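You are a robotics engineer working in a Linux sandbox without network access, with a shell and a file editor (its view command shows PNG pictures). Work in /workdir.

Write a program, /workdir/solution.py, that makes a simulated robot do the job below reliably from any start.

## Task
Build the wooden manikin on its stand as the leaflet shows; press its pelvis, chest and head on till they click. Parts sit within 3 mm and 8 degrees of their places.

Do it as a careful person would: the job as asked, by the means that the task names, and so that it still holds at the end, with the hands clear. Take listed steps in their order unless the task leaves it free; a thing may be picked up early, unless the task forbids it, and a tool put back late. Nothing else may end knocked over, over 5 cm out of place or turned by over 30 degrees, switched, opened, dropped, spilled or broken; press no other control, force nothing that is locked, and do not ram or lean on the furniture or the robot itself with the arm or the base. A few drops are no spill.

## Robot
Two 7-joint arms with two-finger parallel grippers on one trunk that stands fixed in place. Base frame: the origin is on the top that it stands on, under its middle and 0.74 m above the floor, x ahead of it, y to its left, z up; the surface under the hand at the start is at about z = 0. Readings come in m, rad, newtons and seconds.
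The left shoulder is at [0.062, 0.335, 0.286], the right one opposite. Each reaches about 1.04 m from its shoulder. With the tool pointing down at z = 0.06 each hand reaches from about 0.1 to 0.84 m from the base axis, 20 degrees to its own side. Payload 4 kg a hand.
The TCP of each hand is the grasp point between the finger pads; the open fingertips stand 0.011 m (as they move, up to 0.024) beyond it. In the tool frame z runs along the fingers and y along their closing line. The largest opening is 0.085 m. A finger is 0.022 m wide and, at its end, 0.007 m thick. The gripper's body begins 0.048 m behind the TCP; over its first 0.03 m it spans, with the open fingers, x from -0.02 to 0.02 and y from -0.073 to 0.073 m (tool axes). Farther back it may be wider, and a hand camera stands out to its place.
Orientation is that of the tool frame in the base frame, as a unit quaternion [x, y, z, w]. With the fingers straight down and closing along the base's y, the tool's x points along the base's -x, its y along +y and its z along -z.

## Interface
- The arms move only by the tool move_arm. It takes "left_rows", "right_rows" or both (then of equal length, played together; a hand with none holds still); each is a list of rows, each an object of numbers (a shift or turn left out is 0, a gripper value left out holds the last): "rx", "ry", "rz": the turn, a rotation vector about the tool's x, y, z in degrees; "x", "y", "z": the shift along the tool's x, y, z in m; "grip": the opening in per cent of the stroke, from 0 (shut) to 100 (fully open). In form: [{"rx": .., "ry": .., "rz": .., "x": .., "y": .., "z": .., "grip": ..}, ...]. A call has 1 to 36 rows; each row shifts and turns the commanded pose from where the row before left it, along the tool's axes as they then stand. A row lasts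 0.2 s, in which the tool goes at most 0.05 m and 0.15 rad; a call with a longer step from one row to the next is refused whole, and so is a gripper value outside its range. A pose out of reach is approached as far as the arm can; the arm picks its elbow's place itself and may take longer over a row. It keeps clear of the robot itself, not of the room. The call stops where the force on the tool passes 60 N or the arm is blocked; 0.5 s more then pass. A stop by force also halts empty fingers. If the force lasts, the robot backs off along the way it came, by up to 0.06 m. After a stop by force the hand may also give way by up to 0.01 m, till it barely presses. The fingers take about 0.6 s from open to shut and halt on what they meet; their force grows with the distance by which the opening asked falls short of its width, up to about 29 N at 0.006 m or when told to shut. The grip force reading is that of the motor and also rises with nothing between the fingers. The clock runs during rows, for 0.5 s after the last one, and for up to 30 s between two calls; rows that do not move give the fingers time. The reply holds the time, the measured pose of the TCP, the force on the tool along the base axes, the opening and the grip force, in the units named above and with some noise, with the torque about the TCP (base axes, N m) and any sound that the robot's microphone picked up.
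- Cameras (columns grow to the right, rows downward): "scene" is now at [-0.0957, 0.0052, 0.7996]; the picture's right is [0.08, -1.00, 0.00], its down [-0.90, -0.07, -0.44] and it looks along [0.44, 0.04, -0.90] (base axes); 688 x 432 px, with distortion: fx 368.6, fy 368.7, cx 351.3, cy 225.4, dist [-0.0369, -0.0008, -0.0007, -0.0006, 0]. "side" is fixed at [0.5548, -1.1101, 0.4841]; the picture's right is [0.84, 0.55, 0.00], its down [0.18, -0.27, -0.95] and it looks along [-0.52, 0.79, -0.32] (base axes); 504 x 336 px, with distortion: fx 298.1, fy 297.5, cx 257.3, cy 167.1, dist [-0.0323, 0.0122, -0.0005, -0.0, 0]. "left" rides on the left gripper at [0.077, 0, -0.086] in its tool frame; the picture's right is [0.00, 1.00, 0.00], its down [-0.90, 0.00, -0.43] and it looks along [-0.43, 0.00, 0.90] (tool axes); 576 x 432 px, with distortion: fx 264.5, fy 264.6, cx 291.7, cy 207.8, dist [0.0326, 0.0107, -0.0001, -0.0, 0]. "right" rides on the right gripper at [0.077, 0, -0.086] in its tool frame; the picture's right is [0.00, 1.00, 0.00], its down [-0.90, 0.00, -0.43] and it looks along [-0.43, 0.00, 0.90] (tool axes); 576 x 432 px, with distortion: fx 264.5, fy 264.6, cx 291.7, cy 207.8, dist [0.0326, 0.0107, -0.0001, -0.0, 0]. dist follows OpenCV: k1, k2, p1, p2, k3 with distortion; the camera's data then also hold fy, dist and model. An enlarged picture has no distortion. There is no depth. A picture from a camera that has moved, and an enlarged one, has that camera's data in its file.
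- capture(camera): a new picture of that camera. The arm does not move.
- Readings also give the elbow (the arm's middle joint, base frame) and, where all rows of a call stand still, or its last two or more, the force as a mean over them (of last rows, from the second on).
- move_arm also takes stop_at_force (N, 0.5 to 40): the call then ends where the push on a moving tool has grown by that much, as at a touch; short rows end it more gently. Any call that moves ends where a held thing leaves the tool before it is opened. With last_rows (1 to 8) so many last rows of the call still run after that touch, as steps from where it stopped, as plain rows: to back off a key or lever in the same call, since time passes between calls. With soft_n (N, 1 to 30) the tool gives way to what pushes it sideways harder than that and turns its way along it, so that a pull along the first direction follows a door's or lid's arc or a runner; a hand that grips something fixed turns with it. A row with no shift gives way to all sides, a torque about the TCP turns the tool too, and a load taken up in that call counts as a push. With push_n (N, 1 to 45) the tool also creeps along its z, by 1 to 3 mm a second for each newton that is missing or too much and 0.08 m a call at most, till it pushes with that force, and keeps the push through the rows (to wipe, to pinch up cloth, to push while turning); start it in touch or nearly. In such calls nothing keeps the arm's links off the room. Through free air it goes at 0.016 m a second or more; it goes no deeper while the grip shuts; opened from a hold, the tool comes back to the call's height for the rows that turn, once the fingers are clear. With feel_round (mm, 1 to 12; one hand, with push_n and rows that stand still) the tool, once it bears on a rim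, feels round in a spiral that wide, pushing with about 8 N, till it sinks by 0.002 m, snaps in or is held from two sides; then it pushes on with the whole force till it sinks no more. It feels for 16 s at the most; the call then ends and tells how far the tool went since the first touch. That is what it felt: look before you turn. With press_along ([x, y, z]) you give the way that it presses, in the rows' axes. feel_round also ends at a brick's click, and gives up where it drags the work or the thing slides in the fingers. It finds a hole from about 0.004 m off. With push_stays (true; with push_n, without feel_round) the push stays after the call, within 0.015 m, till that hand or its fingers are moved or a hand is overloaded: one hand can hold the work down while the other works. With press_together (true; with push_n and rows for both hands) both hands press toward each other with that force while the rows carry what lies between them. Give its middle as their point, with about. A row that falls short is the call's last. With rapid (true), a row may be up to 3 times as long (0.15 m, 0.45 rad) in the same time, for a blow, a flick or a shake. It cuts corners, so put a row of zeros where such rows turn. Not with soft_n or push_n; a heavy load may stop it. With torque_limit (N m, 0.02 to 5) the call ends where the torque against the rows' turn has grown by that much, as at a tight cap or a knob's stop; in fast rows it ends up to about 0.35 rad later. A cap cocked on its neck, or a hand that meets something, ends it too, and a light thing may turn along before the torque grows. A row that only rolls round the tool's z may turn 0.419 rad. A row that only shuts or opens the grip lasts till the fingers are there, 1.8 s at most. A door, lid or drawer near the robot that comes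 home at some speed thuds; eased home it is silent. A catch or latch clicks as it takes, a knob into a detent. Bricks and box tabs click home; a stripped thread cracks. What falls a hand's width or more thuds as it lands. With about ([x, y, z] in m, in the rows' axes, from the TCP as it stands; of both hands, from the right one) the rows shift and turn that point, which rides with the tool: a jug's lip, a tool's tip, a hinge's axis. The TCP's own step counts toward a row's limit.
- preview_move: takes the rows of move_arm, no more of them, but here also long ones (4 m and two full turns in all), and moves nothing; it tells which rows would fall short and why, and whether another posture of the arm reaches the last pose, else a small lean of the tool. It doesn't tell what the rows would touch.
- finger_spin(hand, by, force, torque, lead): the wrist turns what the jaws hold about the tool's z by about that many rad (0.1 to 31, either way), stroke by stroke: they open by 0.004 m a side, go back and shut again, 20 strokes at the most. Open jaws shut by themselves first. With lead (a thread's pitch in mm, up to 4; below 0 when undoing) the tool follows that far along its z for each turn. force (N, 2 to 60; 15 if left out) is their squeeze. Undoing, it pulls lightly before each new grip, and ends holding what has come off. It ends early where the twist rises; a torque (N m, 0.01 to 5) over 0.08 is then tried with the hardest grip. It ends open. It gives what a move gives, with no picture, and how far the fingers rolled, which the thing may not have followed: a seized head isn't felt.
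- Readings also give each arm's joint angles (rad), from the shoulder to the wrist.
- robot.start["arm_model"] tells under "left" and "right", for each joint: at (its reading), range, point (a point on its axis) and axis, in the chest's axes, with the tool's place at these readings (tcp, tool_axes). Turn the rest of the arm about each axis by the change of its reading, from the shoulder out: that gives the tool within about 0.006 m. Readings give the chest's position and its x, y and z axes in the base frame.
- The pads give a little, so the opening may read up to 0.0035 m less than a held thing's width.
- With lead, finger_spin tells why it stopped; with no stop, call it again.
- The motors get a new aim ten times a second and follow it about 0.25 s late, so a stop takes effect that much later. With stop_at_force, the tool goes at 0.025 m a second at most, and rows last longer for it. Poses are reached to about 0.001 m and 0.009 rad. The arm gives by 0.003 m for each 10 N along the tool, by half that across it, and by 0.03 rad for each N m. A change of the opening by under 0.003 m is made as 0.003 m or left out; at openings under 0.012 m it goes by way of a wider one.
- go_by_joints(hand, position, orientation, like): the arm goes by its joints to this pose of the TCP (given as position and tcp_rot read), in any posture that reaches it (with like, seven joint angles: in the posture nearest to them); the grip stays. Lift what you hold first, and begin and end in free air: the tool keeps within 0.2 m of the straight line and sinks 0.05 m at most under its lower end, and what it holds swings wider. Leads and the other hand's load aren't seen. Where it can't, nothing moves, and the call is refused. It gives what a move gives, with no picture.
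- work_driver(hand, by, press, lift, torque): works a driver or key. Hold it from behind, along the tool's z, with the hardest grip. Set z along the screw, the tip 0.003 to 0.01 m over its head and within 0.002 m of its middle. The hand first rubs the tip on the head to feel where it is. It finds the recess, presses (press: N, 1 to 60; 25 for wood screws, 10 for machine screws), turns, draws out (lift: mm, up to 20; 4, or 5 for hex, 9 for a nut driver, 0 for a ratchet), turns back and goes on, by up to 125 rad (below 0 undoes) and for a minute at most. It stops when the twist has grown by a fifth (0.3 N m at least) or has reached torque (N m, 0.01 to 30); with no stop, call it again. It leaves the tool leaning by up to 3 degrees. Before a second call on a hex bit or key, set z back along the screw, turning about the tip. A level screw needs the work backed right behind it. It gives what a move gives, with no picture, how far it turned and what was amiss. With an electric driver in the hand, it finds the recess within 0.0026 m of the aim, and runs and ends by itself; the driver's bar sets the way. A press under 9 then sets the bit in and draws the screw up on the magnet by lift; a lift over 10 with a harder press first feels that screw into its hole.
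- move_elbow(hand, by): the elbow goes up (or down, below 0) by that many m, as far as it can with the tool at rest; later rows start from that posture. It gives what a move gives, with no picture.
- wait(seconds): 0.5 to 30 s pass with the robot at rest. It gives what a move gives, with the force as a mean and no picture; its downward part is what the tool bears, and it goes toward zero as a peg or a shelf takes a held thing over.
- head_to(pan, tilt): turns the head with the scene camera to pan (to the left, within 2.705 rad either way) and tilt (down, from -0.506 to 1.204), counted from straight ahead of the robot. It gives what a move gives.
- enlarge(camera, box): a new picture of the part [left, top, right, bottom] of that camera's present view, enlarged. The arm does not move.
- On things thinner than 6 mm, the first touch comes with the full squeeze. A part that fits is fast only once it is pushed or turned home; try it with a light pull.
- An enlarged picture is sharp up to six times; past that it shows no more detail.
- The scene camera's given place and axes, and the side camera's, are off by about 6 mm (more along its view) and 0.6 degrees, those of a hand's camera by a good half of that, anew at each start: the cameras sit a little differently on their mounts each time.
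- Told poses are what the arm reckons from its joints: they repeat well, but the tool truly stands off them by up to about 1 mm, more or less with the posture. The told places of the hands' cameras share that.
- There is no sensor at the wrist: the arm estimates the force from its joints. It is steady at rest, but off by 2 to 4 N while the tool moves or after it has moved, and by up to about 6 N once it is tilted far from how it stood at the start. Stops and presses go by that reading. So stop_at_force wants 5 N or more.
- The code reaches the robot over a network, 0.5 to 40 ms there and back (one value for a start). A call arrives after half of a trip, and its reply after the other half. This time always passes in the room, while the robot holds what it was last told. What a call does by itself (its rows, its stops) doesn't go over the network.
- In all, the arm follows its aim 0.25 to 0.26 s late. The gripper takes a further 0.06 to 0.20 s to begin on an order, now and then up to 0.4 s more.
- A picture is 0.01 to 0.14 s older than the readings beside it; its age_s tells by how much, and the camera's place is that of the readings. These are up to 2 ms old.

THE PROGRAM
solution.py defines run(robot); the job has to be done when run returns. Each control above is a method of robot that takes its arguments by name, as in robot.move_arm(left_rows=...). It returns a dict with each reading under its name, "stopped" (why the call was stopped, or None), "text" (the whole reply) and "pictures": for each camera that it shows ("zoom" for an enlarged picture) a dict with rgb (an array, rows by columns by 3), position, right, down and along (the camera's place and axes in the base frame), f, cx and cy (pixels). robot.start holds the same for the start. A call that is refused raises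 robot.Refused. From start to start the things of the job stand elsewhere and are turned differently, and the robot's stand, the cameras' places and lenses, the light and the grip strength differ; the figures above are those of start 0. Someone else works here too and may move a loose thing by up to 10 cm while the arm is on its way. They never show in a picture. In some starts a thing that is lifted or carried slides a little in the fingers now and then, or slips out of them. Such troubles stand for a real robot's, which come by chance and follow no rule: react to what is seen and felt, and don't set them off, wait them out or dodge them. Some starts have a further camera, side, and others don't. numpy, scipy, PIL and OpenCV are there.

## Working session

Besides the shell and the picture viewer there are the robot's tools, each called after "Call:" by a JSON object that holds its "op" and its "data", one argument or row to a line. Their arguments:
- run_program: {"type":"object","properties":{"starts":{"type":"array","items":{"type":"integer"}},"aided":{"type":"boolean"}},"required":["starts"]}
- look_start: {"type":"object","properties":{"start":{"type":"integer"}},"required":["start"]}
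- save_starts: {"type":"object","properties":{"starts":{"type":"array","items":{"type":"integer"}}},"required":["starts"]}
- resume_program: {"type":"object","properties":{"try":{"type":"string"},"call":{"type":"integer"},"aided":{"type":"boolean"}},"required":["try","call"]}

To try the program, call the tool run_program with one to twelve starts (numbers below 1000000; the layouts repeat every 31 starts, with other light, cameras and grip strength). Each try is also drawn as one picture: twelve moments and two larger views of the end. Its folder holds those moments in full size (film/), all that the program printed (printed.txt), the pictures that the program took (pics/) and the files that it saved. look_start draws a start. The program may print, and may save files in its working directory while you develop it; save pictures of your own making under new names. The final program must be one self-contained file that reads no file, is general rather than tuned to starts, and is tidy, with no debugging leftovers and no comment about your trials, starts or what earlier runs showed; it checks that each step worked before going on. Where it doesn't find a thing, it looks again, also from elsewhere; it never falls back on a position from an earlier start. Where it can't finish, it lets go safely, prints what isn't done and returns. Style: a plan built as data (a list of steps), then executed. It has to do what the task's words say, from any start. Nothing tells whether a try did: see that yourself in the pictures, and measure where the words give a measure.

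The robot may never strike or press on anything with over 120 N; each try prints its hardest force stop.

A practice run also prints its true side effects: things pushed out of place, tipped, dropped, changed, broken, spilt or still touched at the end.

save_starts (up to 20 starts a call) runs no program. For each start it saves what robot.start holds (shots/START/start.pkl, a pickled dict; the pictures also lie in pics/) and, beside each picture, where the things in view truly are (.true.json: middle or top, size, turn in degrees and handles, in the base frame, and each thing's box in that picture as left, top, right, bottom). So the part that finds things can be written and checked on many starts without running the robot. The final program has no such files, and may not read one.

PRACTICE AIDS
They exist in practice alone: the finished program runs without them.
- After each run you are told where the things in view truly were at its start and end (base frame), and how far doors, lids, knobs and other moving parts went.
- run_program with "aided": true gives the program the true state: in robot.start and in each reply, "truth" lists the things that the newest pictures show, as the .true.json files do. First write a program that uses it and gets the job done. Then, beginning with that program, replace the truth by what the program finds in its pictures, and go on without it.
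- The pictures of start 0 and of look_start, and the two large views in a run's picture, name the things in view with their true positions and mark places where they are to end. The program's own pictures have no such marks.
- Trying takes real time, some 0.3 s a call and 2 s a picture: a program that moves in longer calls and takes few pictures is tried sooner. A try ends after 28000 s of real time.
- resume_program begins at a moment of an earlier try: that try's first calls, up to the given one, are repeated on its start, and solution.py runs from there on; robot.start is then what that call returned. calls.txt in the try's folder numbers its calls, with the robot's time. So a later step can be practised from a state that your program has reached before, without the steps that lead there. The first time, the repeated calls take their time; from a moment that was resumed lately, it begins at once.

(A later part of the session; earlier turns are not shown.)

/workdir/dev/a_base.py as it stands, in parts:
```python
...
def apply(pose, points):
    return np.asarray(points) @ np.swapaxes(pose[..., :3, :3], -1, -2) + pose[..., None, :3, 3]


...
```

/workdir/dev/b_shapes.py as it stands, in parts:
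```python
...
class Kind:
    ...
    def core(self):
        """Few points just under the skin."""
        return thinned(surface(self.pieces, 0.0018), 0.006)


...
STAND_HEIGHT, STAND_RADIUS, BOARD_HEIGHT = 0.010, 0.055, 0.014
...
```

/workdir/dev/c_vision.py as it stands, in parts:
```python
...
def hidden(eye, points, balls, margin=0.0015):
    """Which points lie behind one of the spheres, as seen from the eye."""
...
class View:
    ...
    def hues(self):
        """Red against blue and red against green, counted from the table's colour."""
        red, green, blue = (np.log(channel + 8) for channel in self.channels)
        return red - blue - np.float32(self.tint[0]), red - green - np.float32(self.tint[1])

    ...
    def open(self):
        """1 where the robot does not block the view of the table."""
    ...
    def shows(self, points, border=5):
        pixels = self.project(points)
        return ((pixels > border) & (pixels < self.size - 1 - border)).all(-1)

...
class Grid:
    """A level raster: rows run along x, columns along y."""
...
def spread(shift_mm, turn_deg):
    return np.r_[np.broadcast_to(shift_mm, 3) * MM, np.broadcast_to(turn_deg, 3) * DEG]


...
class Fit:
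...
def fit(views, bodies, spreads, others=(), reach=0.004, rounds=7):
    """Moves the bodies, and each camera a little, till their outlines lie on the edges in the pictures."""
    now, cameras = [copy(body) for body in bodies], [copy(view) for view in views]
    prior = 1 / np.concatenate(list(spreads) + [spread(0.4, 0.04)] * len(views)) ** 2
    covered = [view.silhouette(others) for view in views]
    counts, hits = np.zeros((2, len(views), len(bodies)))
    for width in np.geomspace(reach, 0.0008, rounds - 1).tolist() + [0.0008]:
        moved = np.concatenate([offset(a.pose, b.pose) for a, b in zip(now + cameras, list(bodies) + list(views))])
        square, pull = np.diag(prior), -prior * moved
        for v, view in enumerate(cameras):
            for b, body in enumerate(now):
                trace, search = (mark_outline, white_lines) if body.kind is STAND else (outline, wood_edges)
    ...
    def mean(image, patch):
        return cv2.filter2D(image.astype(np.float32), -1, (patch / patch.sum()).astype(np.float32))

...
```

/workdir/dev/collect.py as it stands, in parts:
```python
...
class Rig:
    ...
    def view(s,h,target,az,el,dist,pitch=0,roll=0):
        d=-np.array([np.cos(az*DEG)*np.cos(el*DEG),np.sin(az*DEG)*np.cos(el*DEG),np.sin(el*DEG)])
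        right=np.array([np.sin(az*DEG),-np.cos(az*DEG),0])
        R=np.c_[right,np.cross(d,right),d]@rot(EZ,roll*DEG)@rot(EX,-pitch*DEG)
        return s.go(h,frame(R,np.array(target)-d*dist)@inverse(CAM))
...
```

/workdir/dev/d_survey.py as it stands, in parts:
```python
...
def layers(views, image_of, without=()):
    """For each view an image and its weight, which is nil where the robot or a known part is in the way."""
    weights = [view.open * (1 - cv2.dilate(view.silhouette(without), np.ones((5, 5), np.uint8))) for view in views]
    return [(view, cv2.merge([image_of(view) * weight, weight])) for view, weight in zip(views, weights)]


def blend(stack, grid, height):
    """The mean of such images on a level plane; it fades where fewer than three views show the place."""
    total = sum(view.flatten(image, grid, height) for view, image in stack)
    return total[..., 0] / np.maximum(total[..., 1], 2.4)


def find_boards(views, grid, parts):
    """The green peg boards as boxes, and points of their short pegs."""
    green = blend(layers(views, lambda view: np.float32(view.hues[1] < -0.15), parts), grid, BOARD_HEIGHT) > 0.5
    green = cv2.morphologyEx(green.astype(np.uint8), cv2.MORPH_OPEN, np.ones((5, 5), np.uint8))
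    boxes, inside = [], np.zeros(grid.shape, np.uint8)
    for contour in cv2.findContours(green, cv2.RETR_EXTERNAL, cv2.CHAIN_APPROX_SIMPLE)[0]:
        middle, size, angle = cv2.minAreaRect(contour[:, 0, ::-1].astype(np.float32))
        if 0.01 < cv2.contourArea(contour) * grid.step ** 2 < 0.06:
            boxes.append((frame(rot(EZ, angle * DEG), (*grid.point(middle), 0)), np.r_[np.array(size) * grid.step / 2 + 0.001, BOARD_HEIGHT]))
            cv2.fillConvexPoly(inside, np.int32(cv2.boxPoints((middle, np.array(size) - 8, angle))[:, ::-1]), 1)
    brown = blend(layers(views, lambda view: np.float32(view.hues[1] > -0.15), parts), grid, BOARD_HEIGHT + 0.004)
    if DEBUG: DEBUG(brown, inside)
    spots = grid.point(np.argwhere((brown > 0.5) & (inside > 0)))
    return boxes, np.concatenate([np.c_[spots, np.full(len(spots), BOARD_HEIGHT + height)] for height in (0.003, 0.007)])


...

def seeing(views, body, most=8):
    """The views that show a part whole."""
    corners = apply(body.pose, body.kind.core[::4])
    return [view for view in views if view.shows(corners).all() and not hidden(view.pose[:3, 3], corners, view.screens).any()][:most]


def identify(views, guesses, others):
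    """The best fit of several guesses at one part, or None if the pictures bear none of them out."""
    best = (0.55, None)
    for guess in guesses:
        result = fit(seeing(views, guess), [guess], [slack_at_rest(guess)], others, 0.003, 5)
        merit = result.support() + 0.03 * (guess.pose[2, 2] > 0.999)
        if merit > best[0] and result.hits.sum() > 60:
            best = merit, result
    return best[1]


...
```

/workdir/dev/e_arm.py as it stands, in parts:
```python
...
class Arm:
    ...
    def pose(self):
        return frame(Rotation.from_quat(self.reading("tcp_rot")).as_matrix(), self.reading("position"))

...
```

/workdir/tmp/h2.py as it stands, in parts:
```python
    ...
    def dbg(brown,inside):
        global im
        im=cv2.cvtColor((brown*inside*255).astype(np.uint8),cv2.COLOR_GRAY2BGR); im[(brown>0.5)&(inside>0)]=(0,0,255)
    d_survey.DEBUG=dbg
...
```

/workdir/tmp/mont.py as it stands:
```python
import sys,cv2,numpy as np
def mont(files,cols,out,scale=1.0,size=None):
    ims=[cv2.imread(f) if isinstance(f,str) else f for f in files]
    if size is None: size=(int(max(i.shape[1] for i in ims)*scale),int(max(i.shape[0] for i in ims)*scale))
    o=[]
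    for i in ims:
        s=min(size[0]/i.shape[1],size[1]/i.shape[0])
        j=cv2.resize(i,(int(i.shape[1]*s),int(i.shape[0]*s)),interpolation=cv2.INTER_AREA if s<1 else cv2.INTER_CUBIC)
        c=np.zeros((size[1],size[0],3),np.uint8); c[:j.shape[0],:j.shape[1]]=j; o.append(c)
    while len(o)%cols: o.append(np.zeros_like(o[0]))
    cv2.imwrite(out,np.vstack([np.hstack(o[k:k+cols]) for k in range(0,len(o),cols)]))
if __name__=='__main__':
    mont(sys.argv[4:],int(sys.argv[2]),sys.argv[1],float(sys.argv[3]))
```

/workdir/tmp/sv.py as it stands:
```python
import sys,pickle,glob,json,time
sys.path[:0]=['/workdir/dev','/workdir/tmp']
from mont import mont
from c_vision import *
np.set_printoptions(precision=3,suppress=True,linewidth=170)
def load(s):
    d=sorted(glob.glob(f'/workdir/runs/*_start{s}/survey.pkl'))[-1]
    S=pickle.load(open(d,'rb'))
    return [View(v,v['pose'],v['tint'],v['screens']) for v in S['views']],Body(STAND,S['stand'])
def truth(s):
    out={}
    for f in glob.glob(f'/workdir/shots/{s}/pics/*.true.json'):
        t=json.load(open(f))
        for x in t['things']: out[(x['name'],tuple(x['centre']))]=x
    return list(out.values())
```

View /workdir/tmp/o.png

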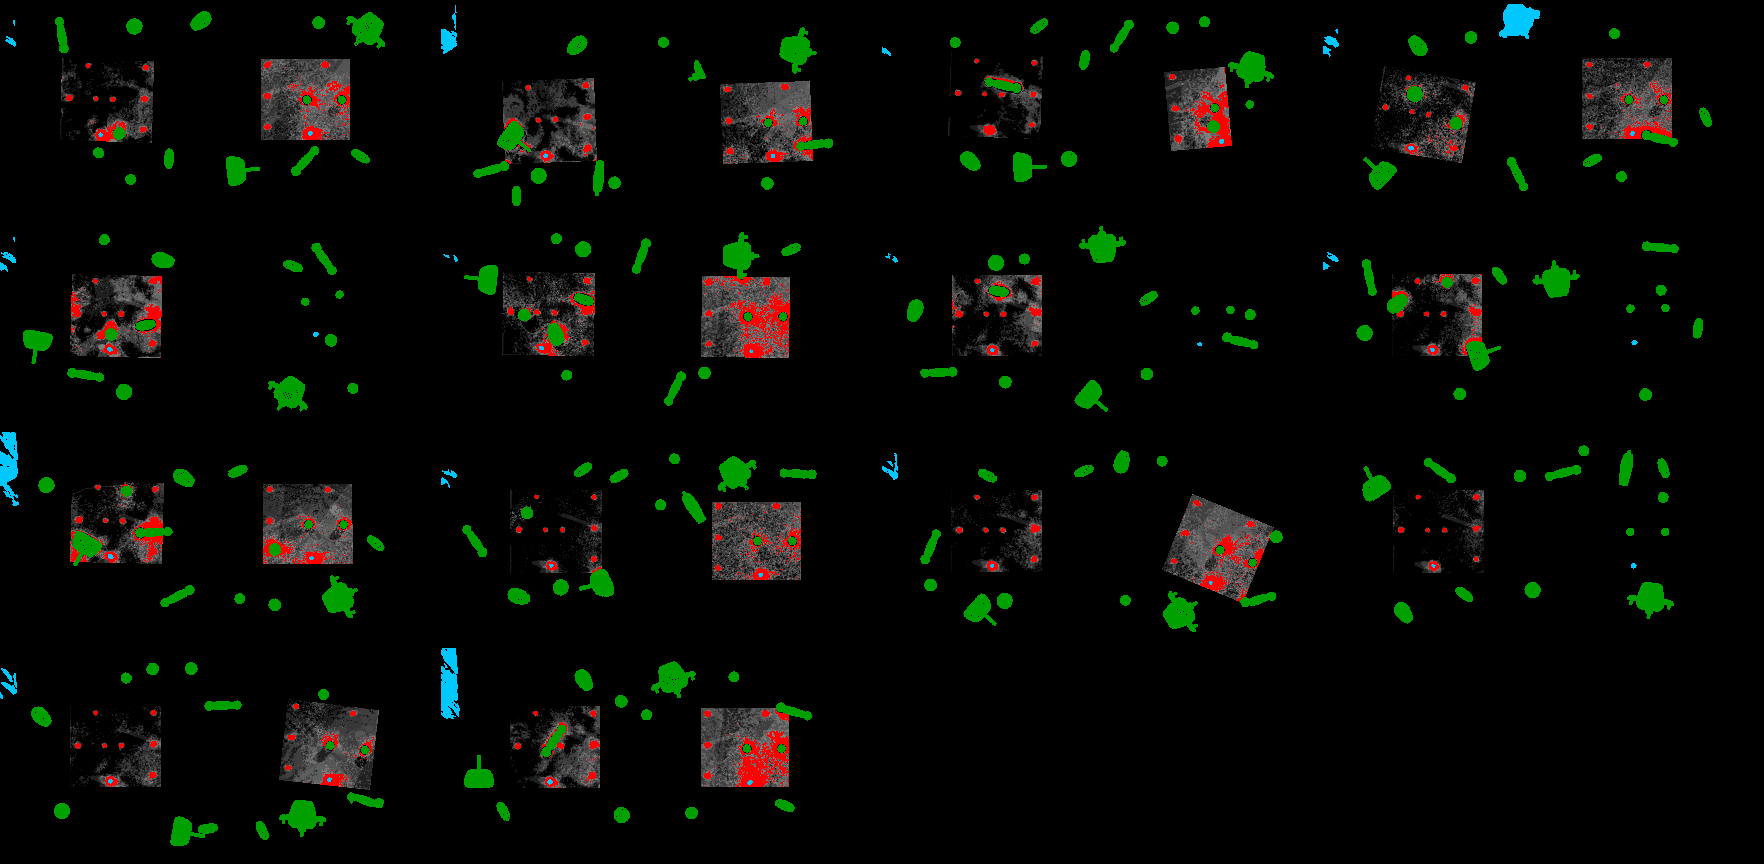

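```bash
cd /workdir/tmp; cat > h3.py <<'E'
from sv import *
from d_survey import *
ims=[]
for s in map(int,sys.argv[1:]):
    V,stand=load(s)
    y=stand.pose[1,3]
    g=Grid((0.05,y-0.46),(0.48,y+0.42),0.002)
    h=blend(layers(V,lambda v:np.clip(v.hues[1],-0.4,0.1)),g,0.017)
    h0=blend(layers(V,lambda v:np.clip(v.hues[0],-0.4,0.4)),g,0.017)
    print(s,[ (np.median(h[90:130,a:a+40]).round(2),np.median(h0[90:130,a:a+40]).round(2)) for a in (110,310,10)],V[0].tint,V[-1].tint)
    ims.append(cv2.applyColorMap(((h+0.4)*510).clip(0,255).astype(np.uint8),cv2.COLORMAP_JET)[::-1,::-1])
mont(ims,4,'/workdir/tmp/o.png',1)
E
python h3.py 1 2 3 4 5 6 7 8 9 10 12 14
```

```text
1 [(np.float32(-0.14), np.float32(-0.14)), (np.float32(-0.18), np.float32(-0.17)), (np.float32(0.01), np.float32(0.01))] [ 0.046 -0.094] [ 0.042 -0.095]
2 [(np.float32(-0.16), np.float32(-0.17)), (np.float32(-0.18), np.float32(-0.17)), (np.float32(0.02), np.float32(0.02))] [ 0.056 -0.078] [ 0.082 -0.059]
3 [(np.float32(-0.16), np.float32(-0.14)), (np.float32(-0.19), np.float32(-0.17)), (np.float32(0.04), np.float32(0.03))] [ 0.057 -0.077] [ 0.057 -0.077]
4 [(np.float32(-0.15), np.float32(-0.15)), (np.float32(-0.17), np.float32(-0.09)), (np.float32(0.01), np.float32(0.01))] [-0.02  -0.145] [-0.011 -0.136]
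5 [(np.float32(-0.14), np.float32(-0.14)), (np.float32(-0.15), np.float32(-0.13)), (np.float32(0.04), np.float32(0.02))] [ 0.039 -0.128] [ 0.117 -0.084]
6 [(np.float32(-0.13), np.float32(-0.13)), (np.float32(-0.15), np.float32(-0.08)), (np.float32(0.02), np.float32(0.01))] [ 0.049 -0.119] [ 0.048 -0.097]
7 [(np.float32(-0.15), np.float32(-0.16)), (np.float32(-0.18), np.float32(-0.17)), (np.float32(0.01), np.float32(0.01))] [-0.012 -0.12 ] [ 0.105 -0.05 ]
8 [(np.float32(-0.14), np.float32(-0.11)), (np.float32(-0.19), np.float32(-0.18)), (np.float32(0.04), np.float32(0.03))] [ 0.047 -0.121] [ 0.047 -0.121]
9 [(np.float32(-0.13), np.float32(-0.11)), (np.float32(-0.17), np.float32(-0.11)), (np.float32(0.01), np.float32(-0.0))] [-0.09  -0.179] [-0.041 -0.15 ]
10 [(np.float32(-0.15), np.float32(-0.13)), (np.float32(-0.2), np.float32(-0.18)), (np.float32(0.03), np.float32(0.01))] [ 0.002 -0.12 ] [ 0.002 -0.12 ]
12 [(np.float32(-0.13), np.float32(-0.09)), (np.float32(-0.2), np.float32(-0.19)), (np.float32(0.03), np.float32(0.02))] [ 0.017 -0.101] [ 0.017 -0.101]
14 [(np.float32(-0.14), np.float32(-0.14)), (np.float32(-0.17), np.float32(-0.14)), (np.float32(0.01), np.float32(-0.01))] [ 0.149 -0.006] [ 0.149 -0.006]
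```

View /workdir/tmp/o.png

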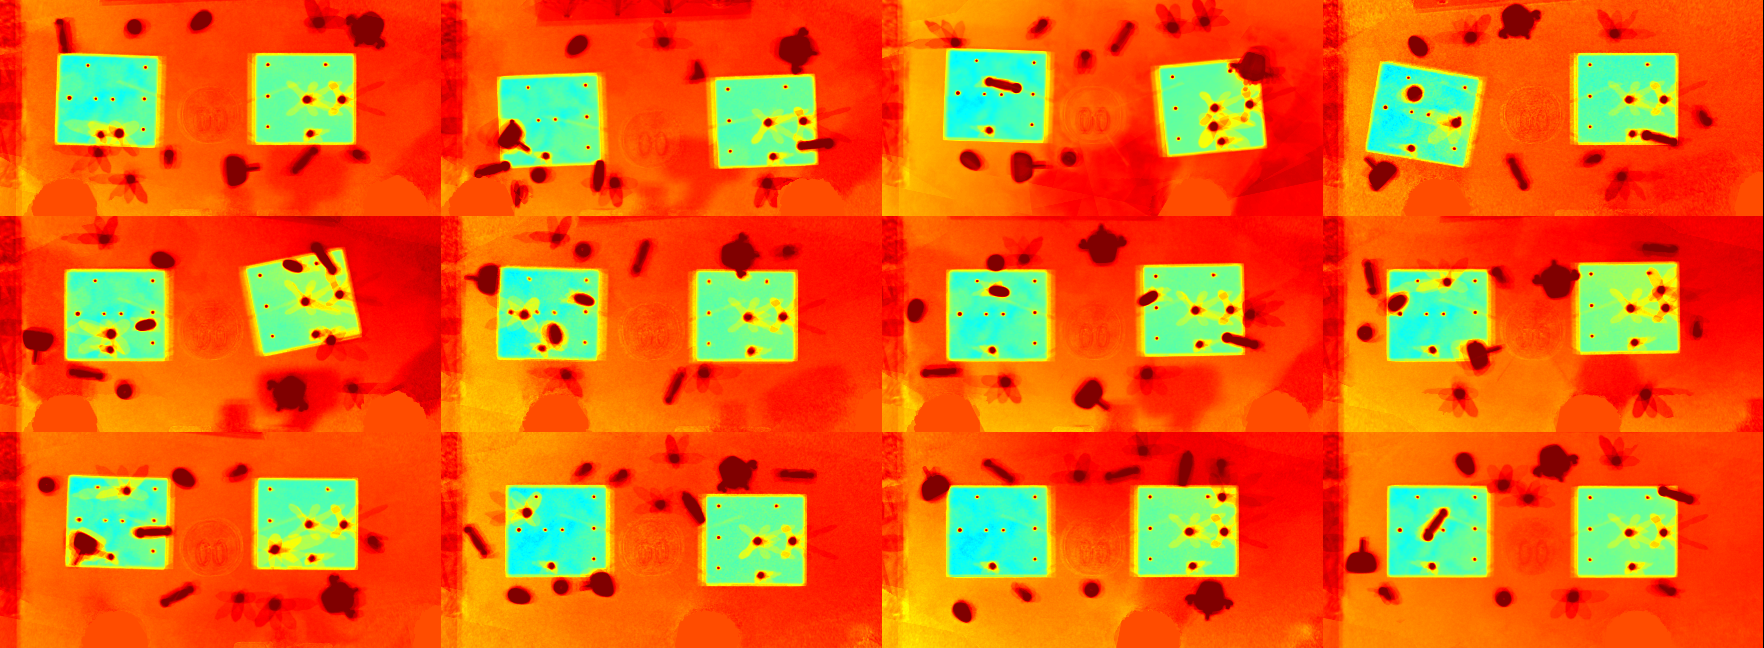

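```bash
cd /workdir/dev; python - <<'E'
s=open('d_survey.py').read()
s=s.replace("green = blend(layers(views, lambda view: np.float32(view.hues[1] < -0.15), parts), grid, BOARD_HEIGHT) > 0.5",
"green = blend(layers(views, lambda view: np.minimum(view.hues[1], 0.05), parts), grid, BOARD_HEIGHT) < -0.08")
s=s.replace("np.float32(view.hues[1] > -0.15), parts)","np.minimum(view.hues[1] + 0.15, 0.25), parts)").replace("(brown > 0.5) & (inside > 0)","(brown > 0.14) & (inside > 0)")
a=s.index("def seeing("); b=s.index("def identify(")
s=s[:a]+'''def seeing(views, body):
    """The views that show most of a part."""
    points = apply(body.pose, body.kind.core[::4])
    shares = np.array([np.mean(view.shows(points) & ~hidden(view.pose[:3, 3], points, view.screens)) for view in views])
    return [views[i] for i in np.argsort(-shares)[:8] if shares[i] > 0.4]


'''+s[b:]
open('d_survey.py','w').write(s)
s=open('c_vision.py').read()
s=s.replace("[spread(0.4, 0.04)] * len(views)","[spread(0.7, 0.08)] * len(views)")
open('c_vision.py','w').write(s)
E
cd ../tmp; sed -i 's/(brown\*inside\*255)/(brown.clip(0,1)*inside*1000)/; s/brown>0.5/brown>0.14/; s/print(.leaflet.,best\[0\])/pass/' h2.py; python h2.py 1 2 3 4 5 6 7 8 9 10 11 12 13 14 | grep -v leaflet
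```

```text
1 14 2 345 7.9s []
2 14 2 2381 8.3s []
3 14 2 345 7.7s []
4 13 2 16177 8.2s []
5 14 2 746 7.8s []
6 14 2 274 8.2s ['upper arm e2.9 tilt 12/12 sup 0.94']
7 14 2 241 8.1s ['upper arm e0.8 tilt 19/15 sup 0.87']
8 14 2 668 8.0s []
9 14 2 4873 8.0s ['pelvis e3.3 tilt 98/99 sup 0.95']
10 14 2 478 9.2s ['pelvis e1.6 tilt 111/112 sup 0.72']
11 14 2 653 6.9s []
12 14 2 314 6.8s []
13 14 2 948 7.4s ['shin e1.2 tilt 0/0 sup 0.75']
14 14 2 6399 6.2s ['thigh e265.0 tilt 0/0 sup 0.95', 'waist e202.2 tilt 0/12 sup 0.96']
```

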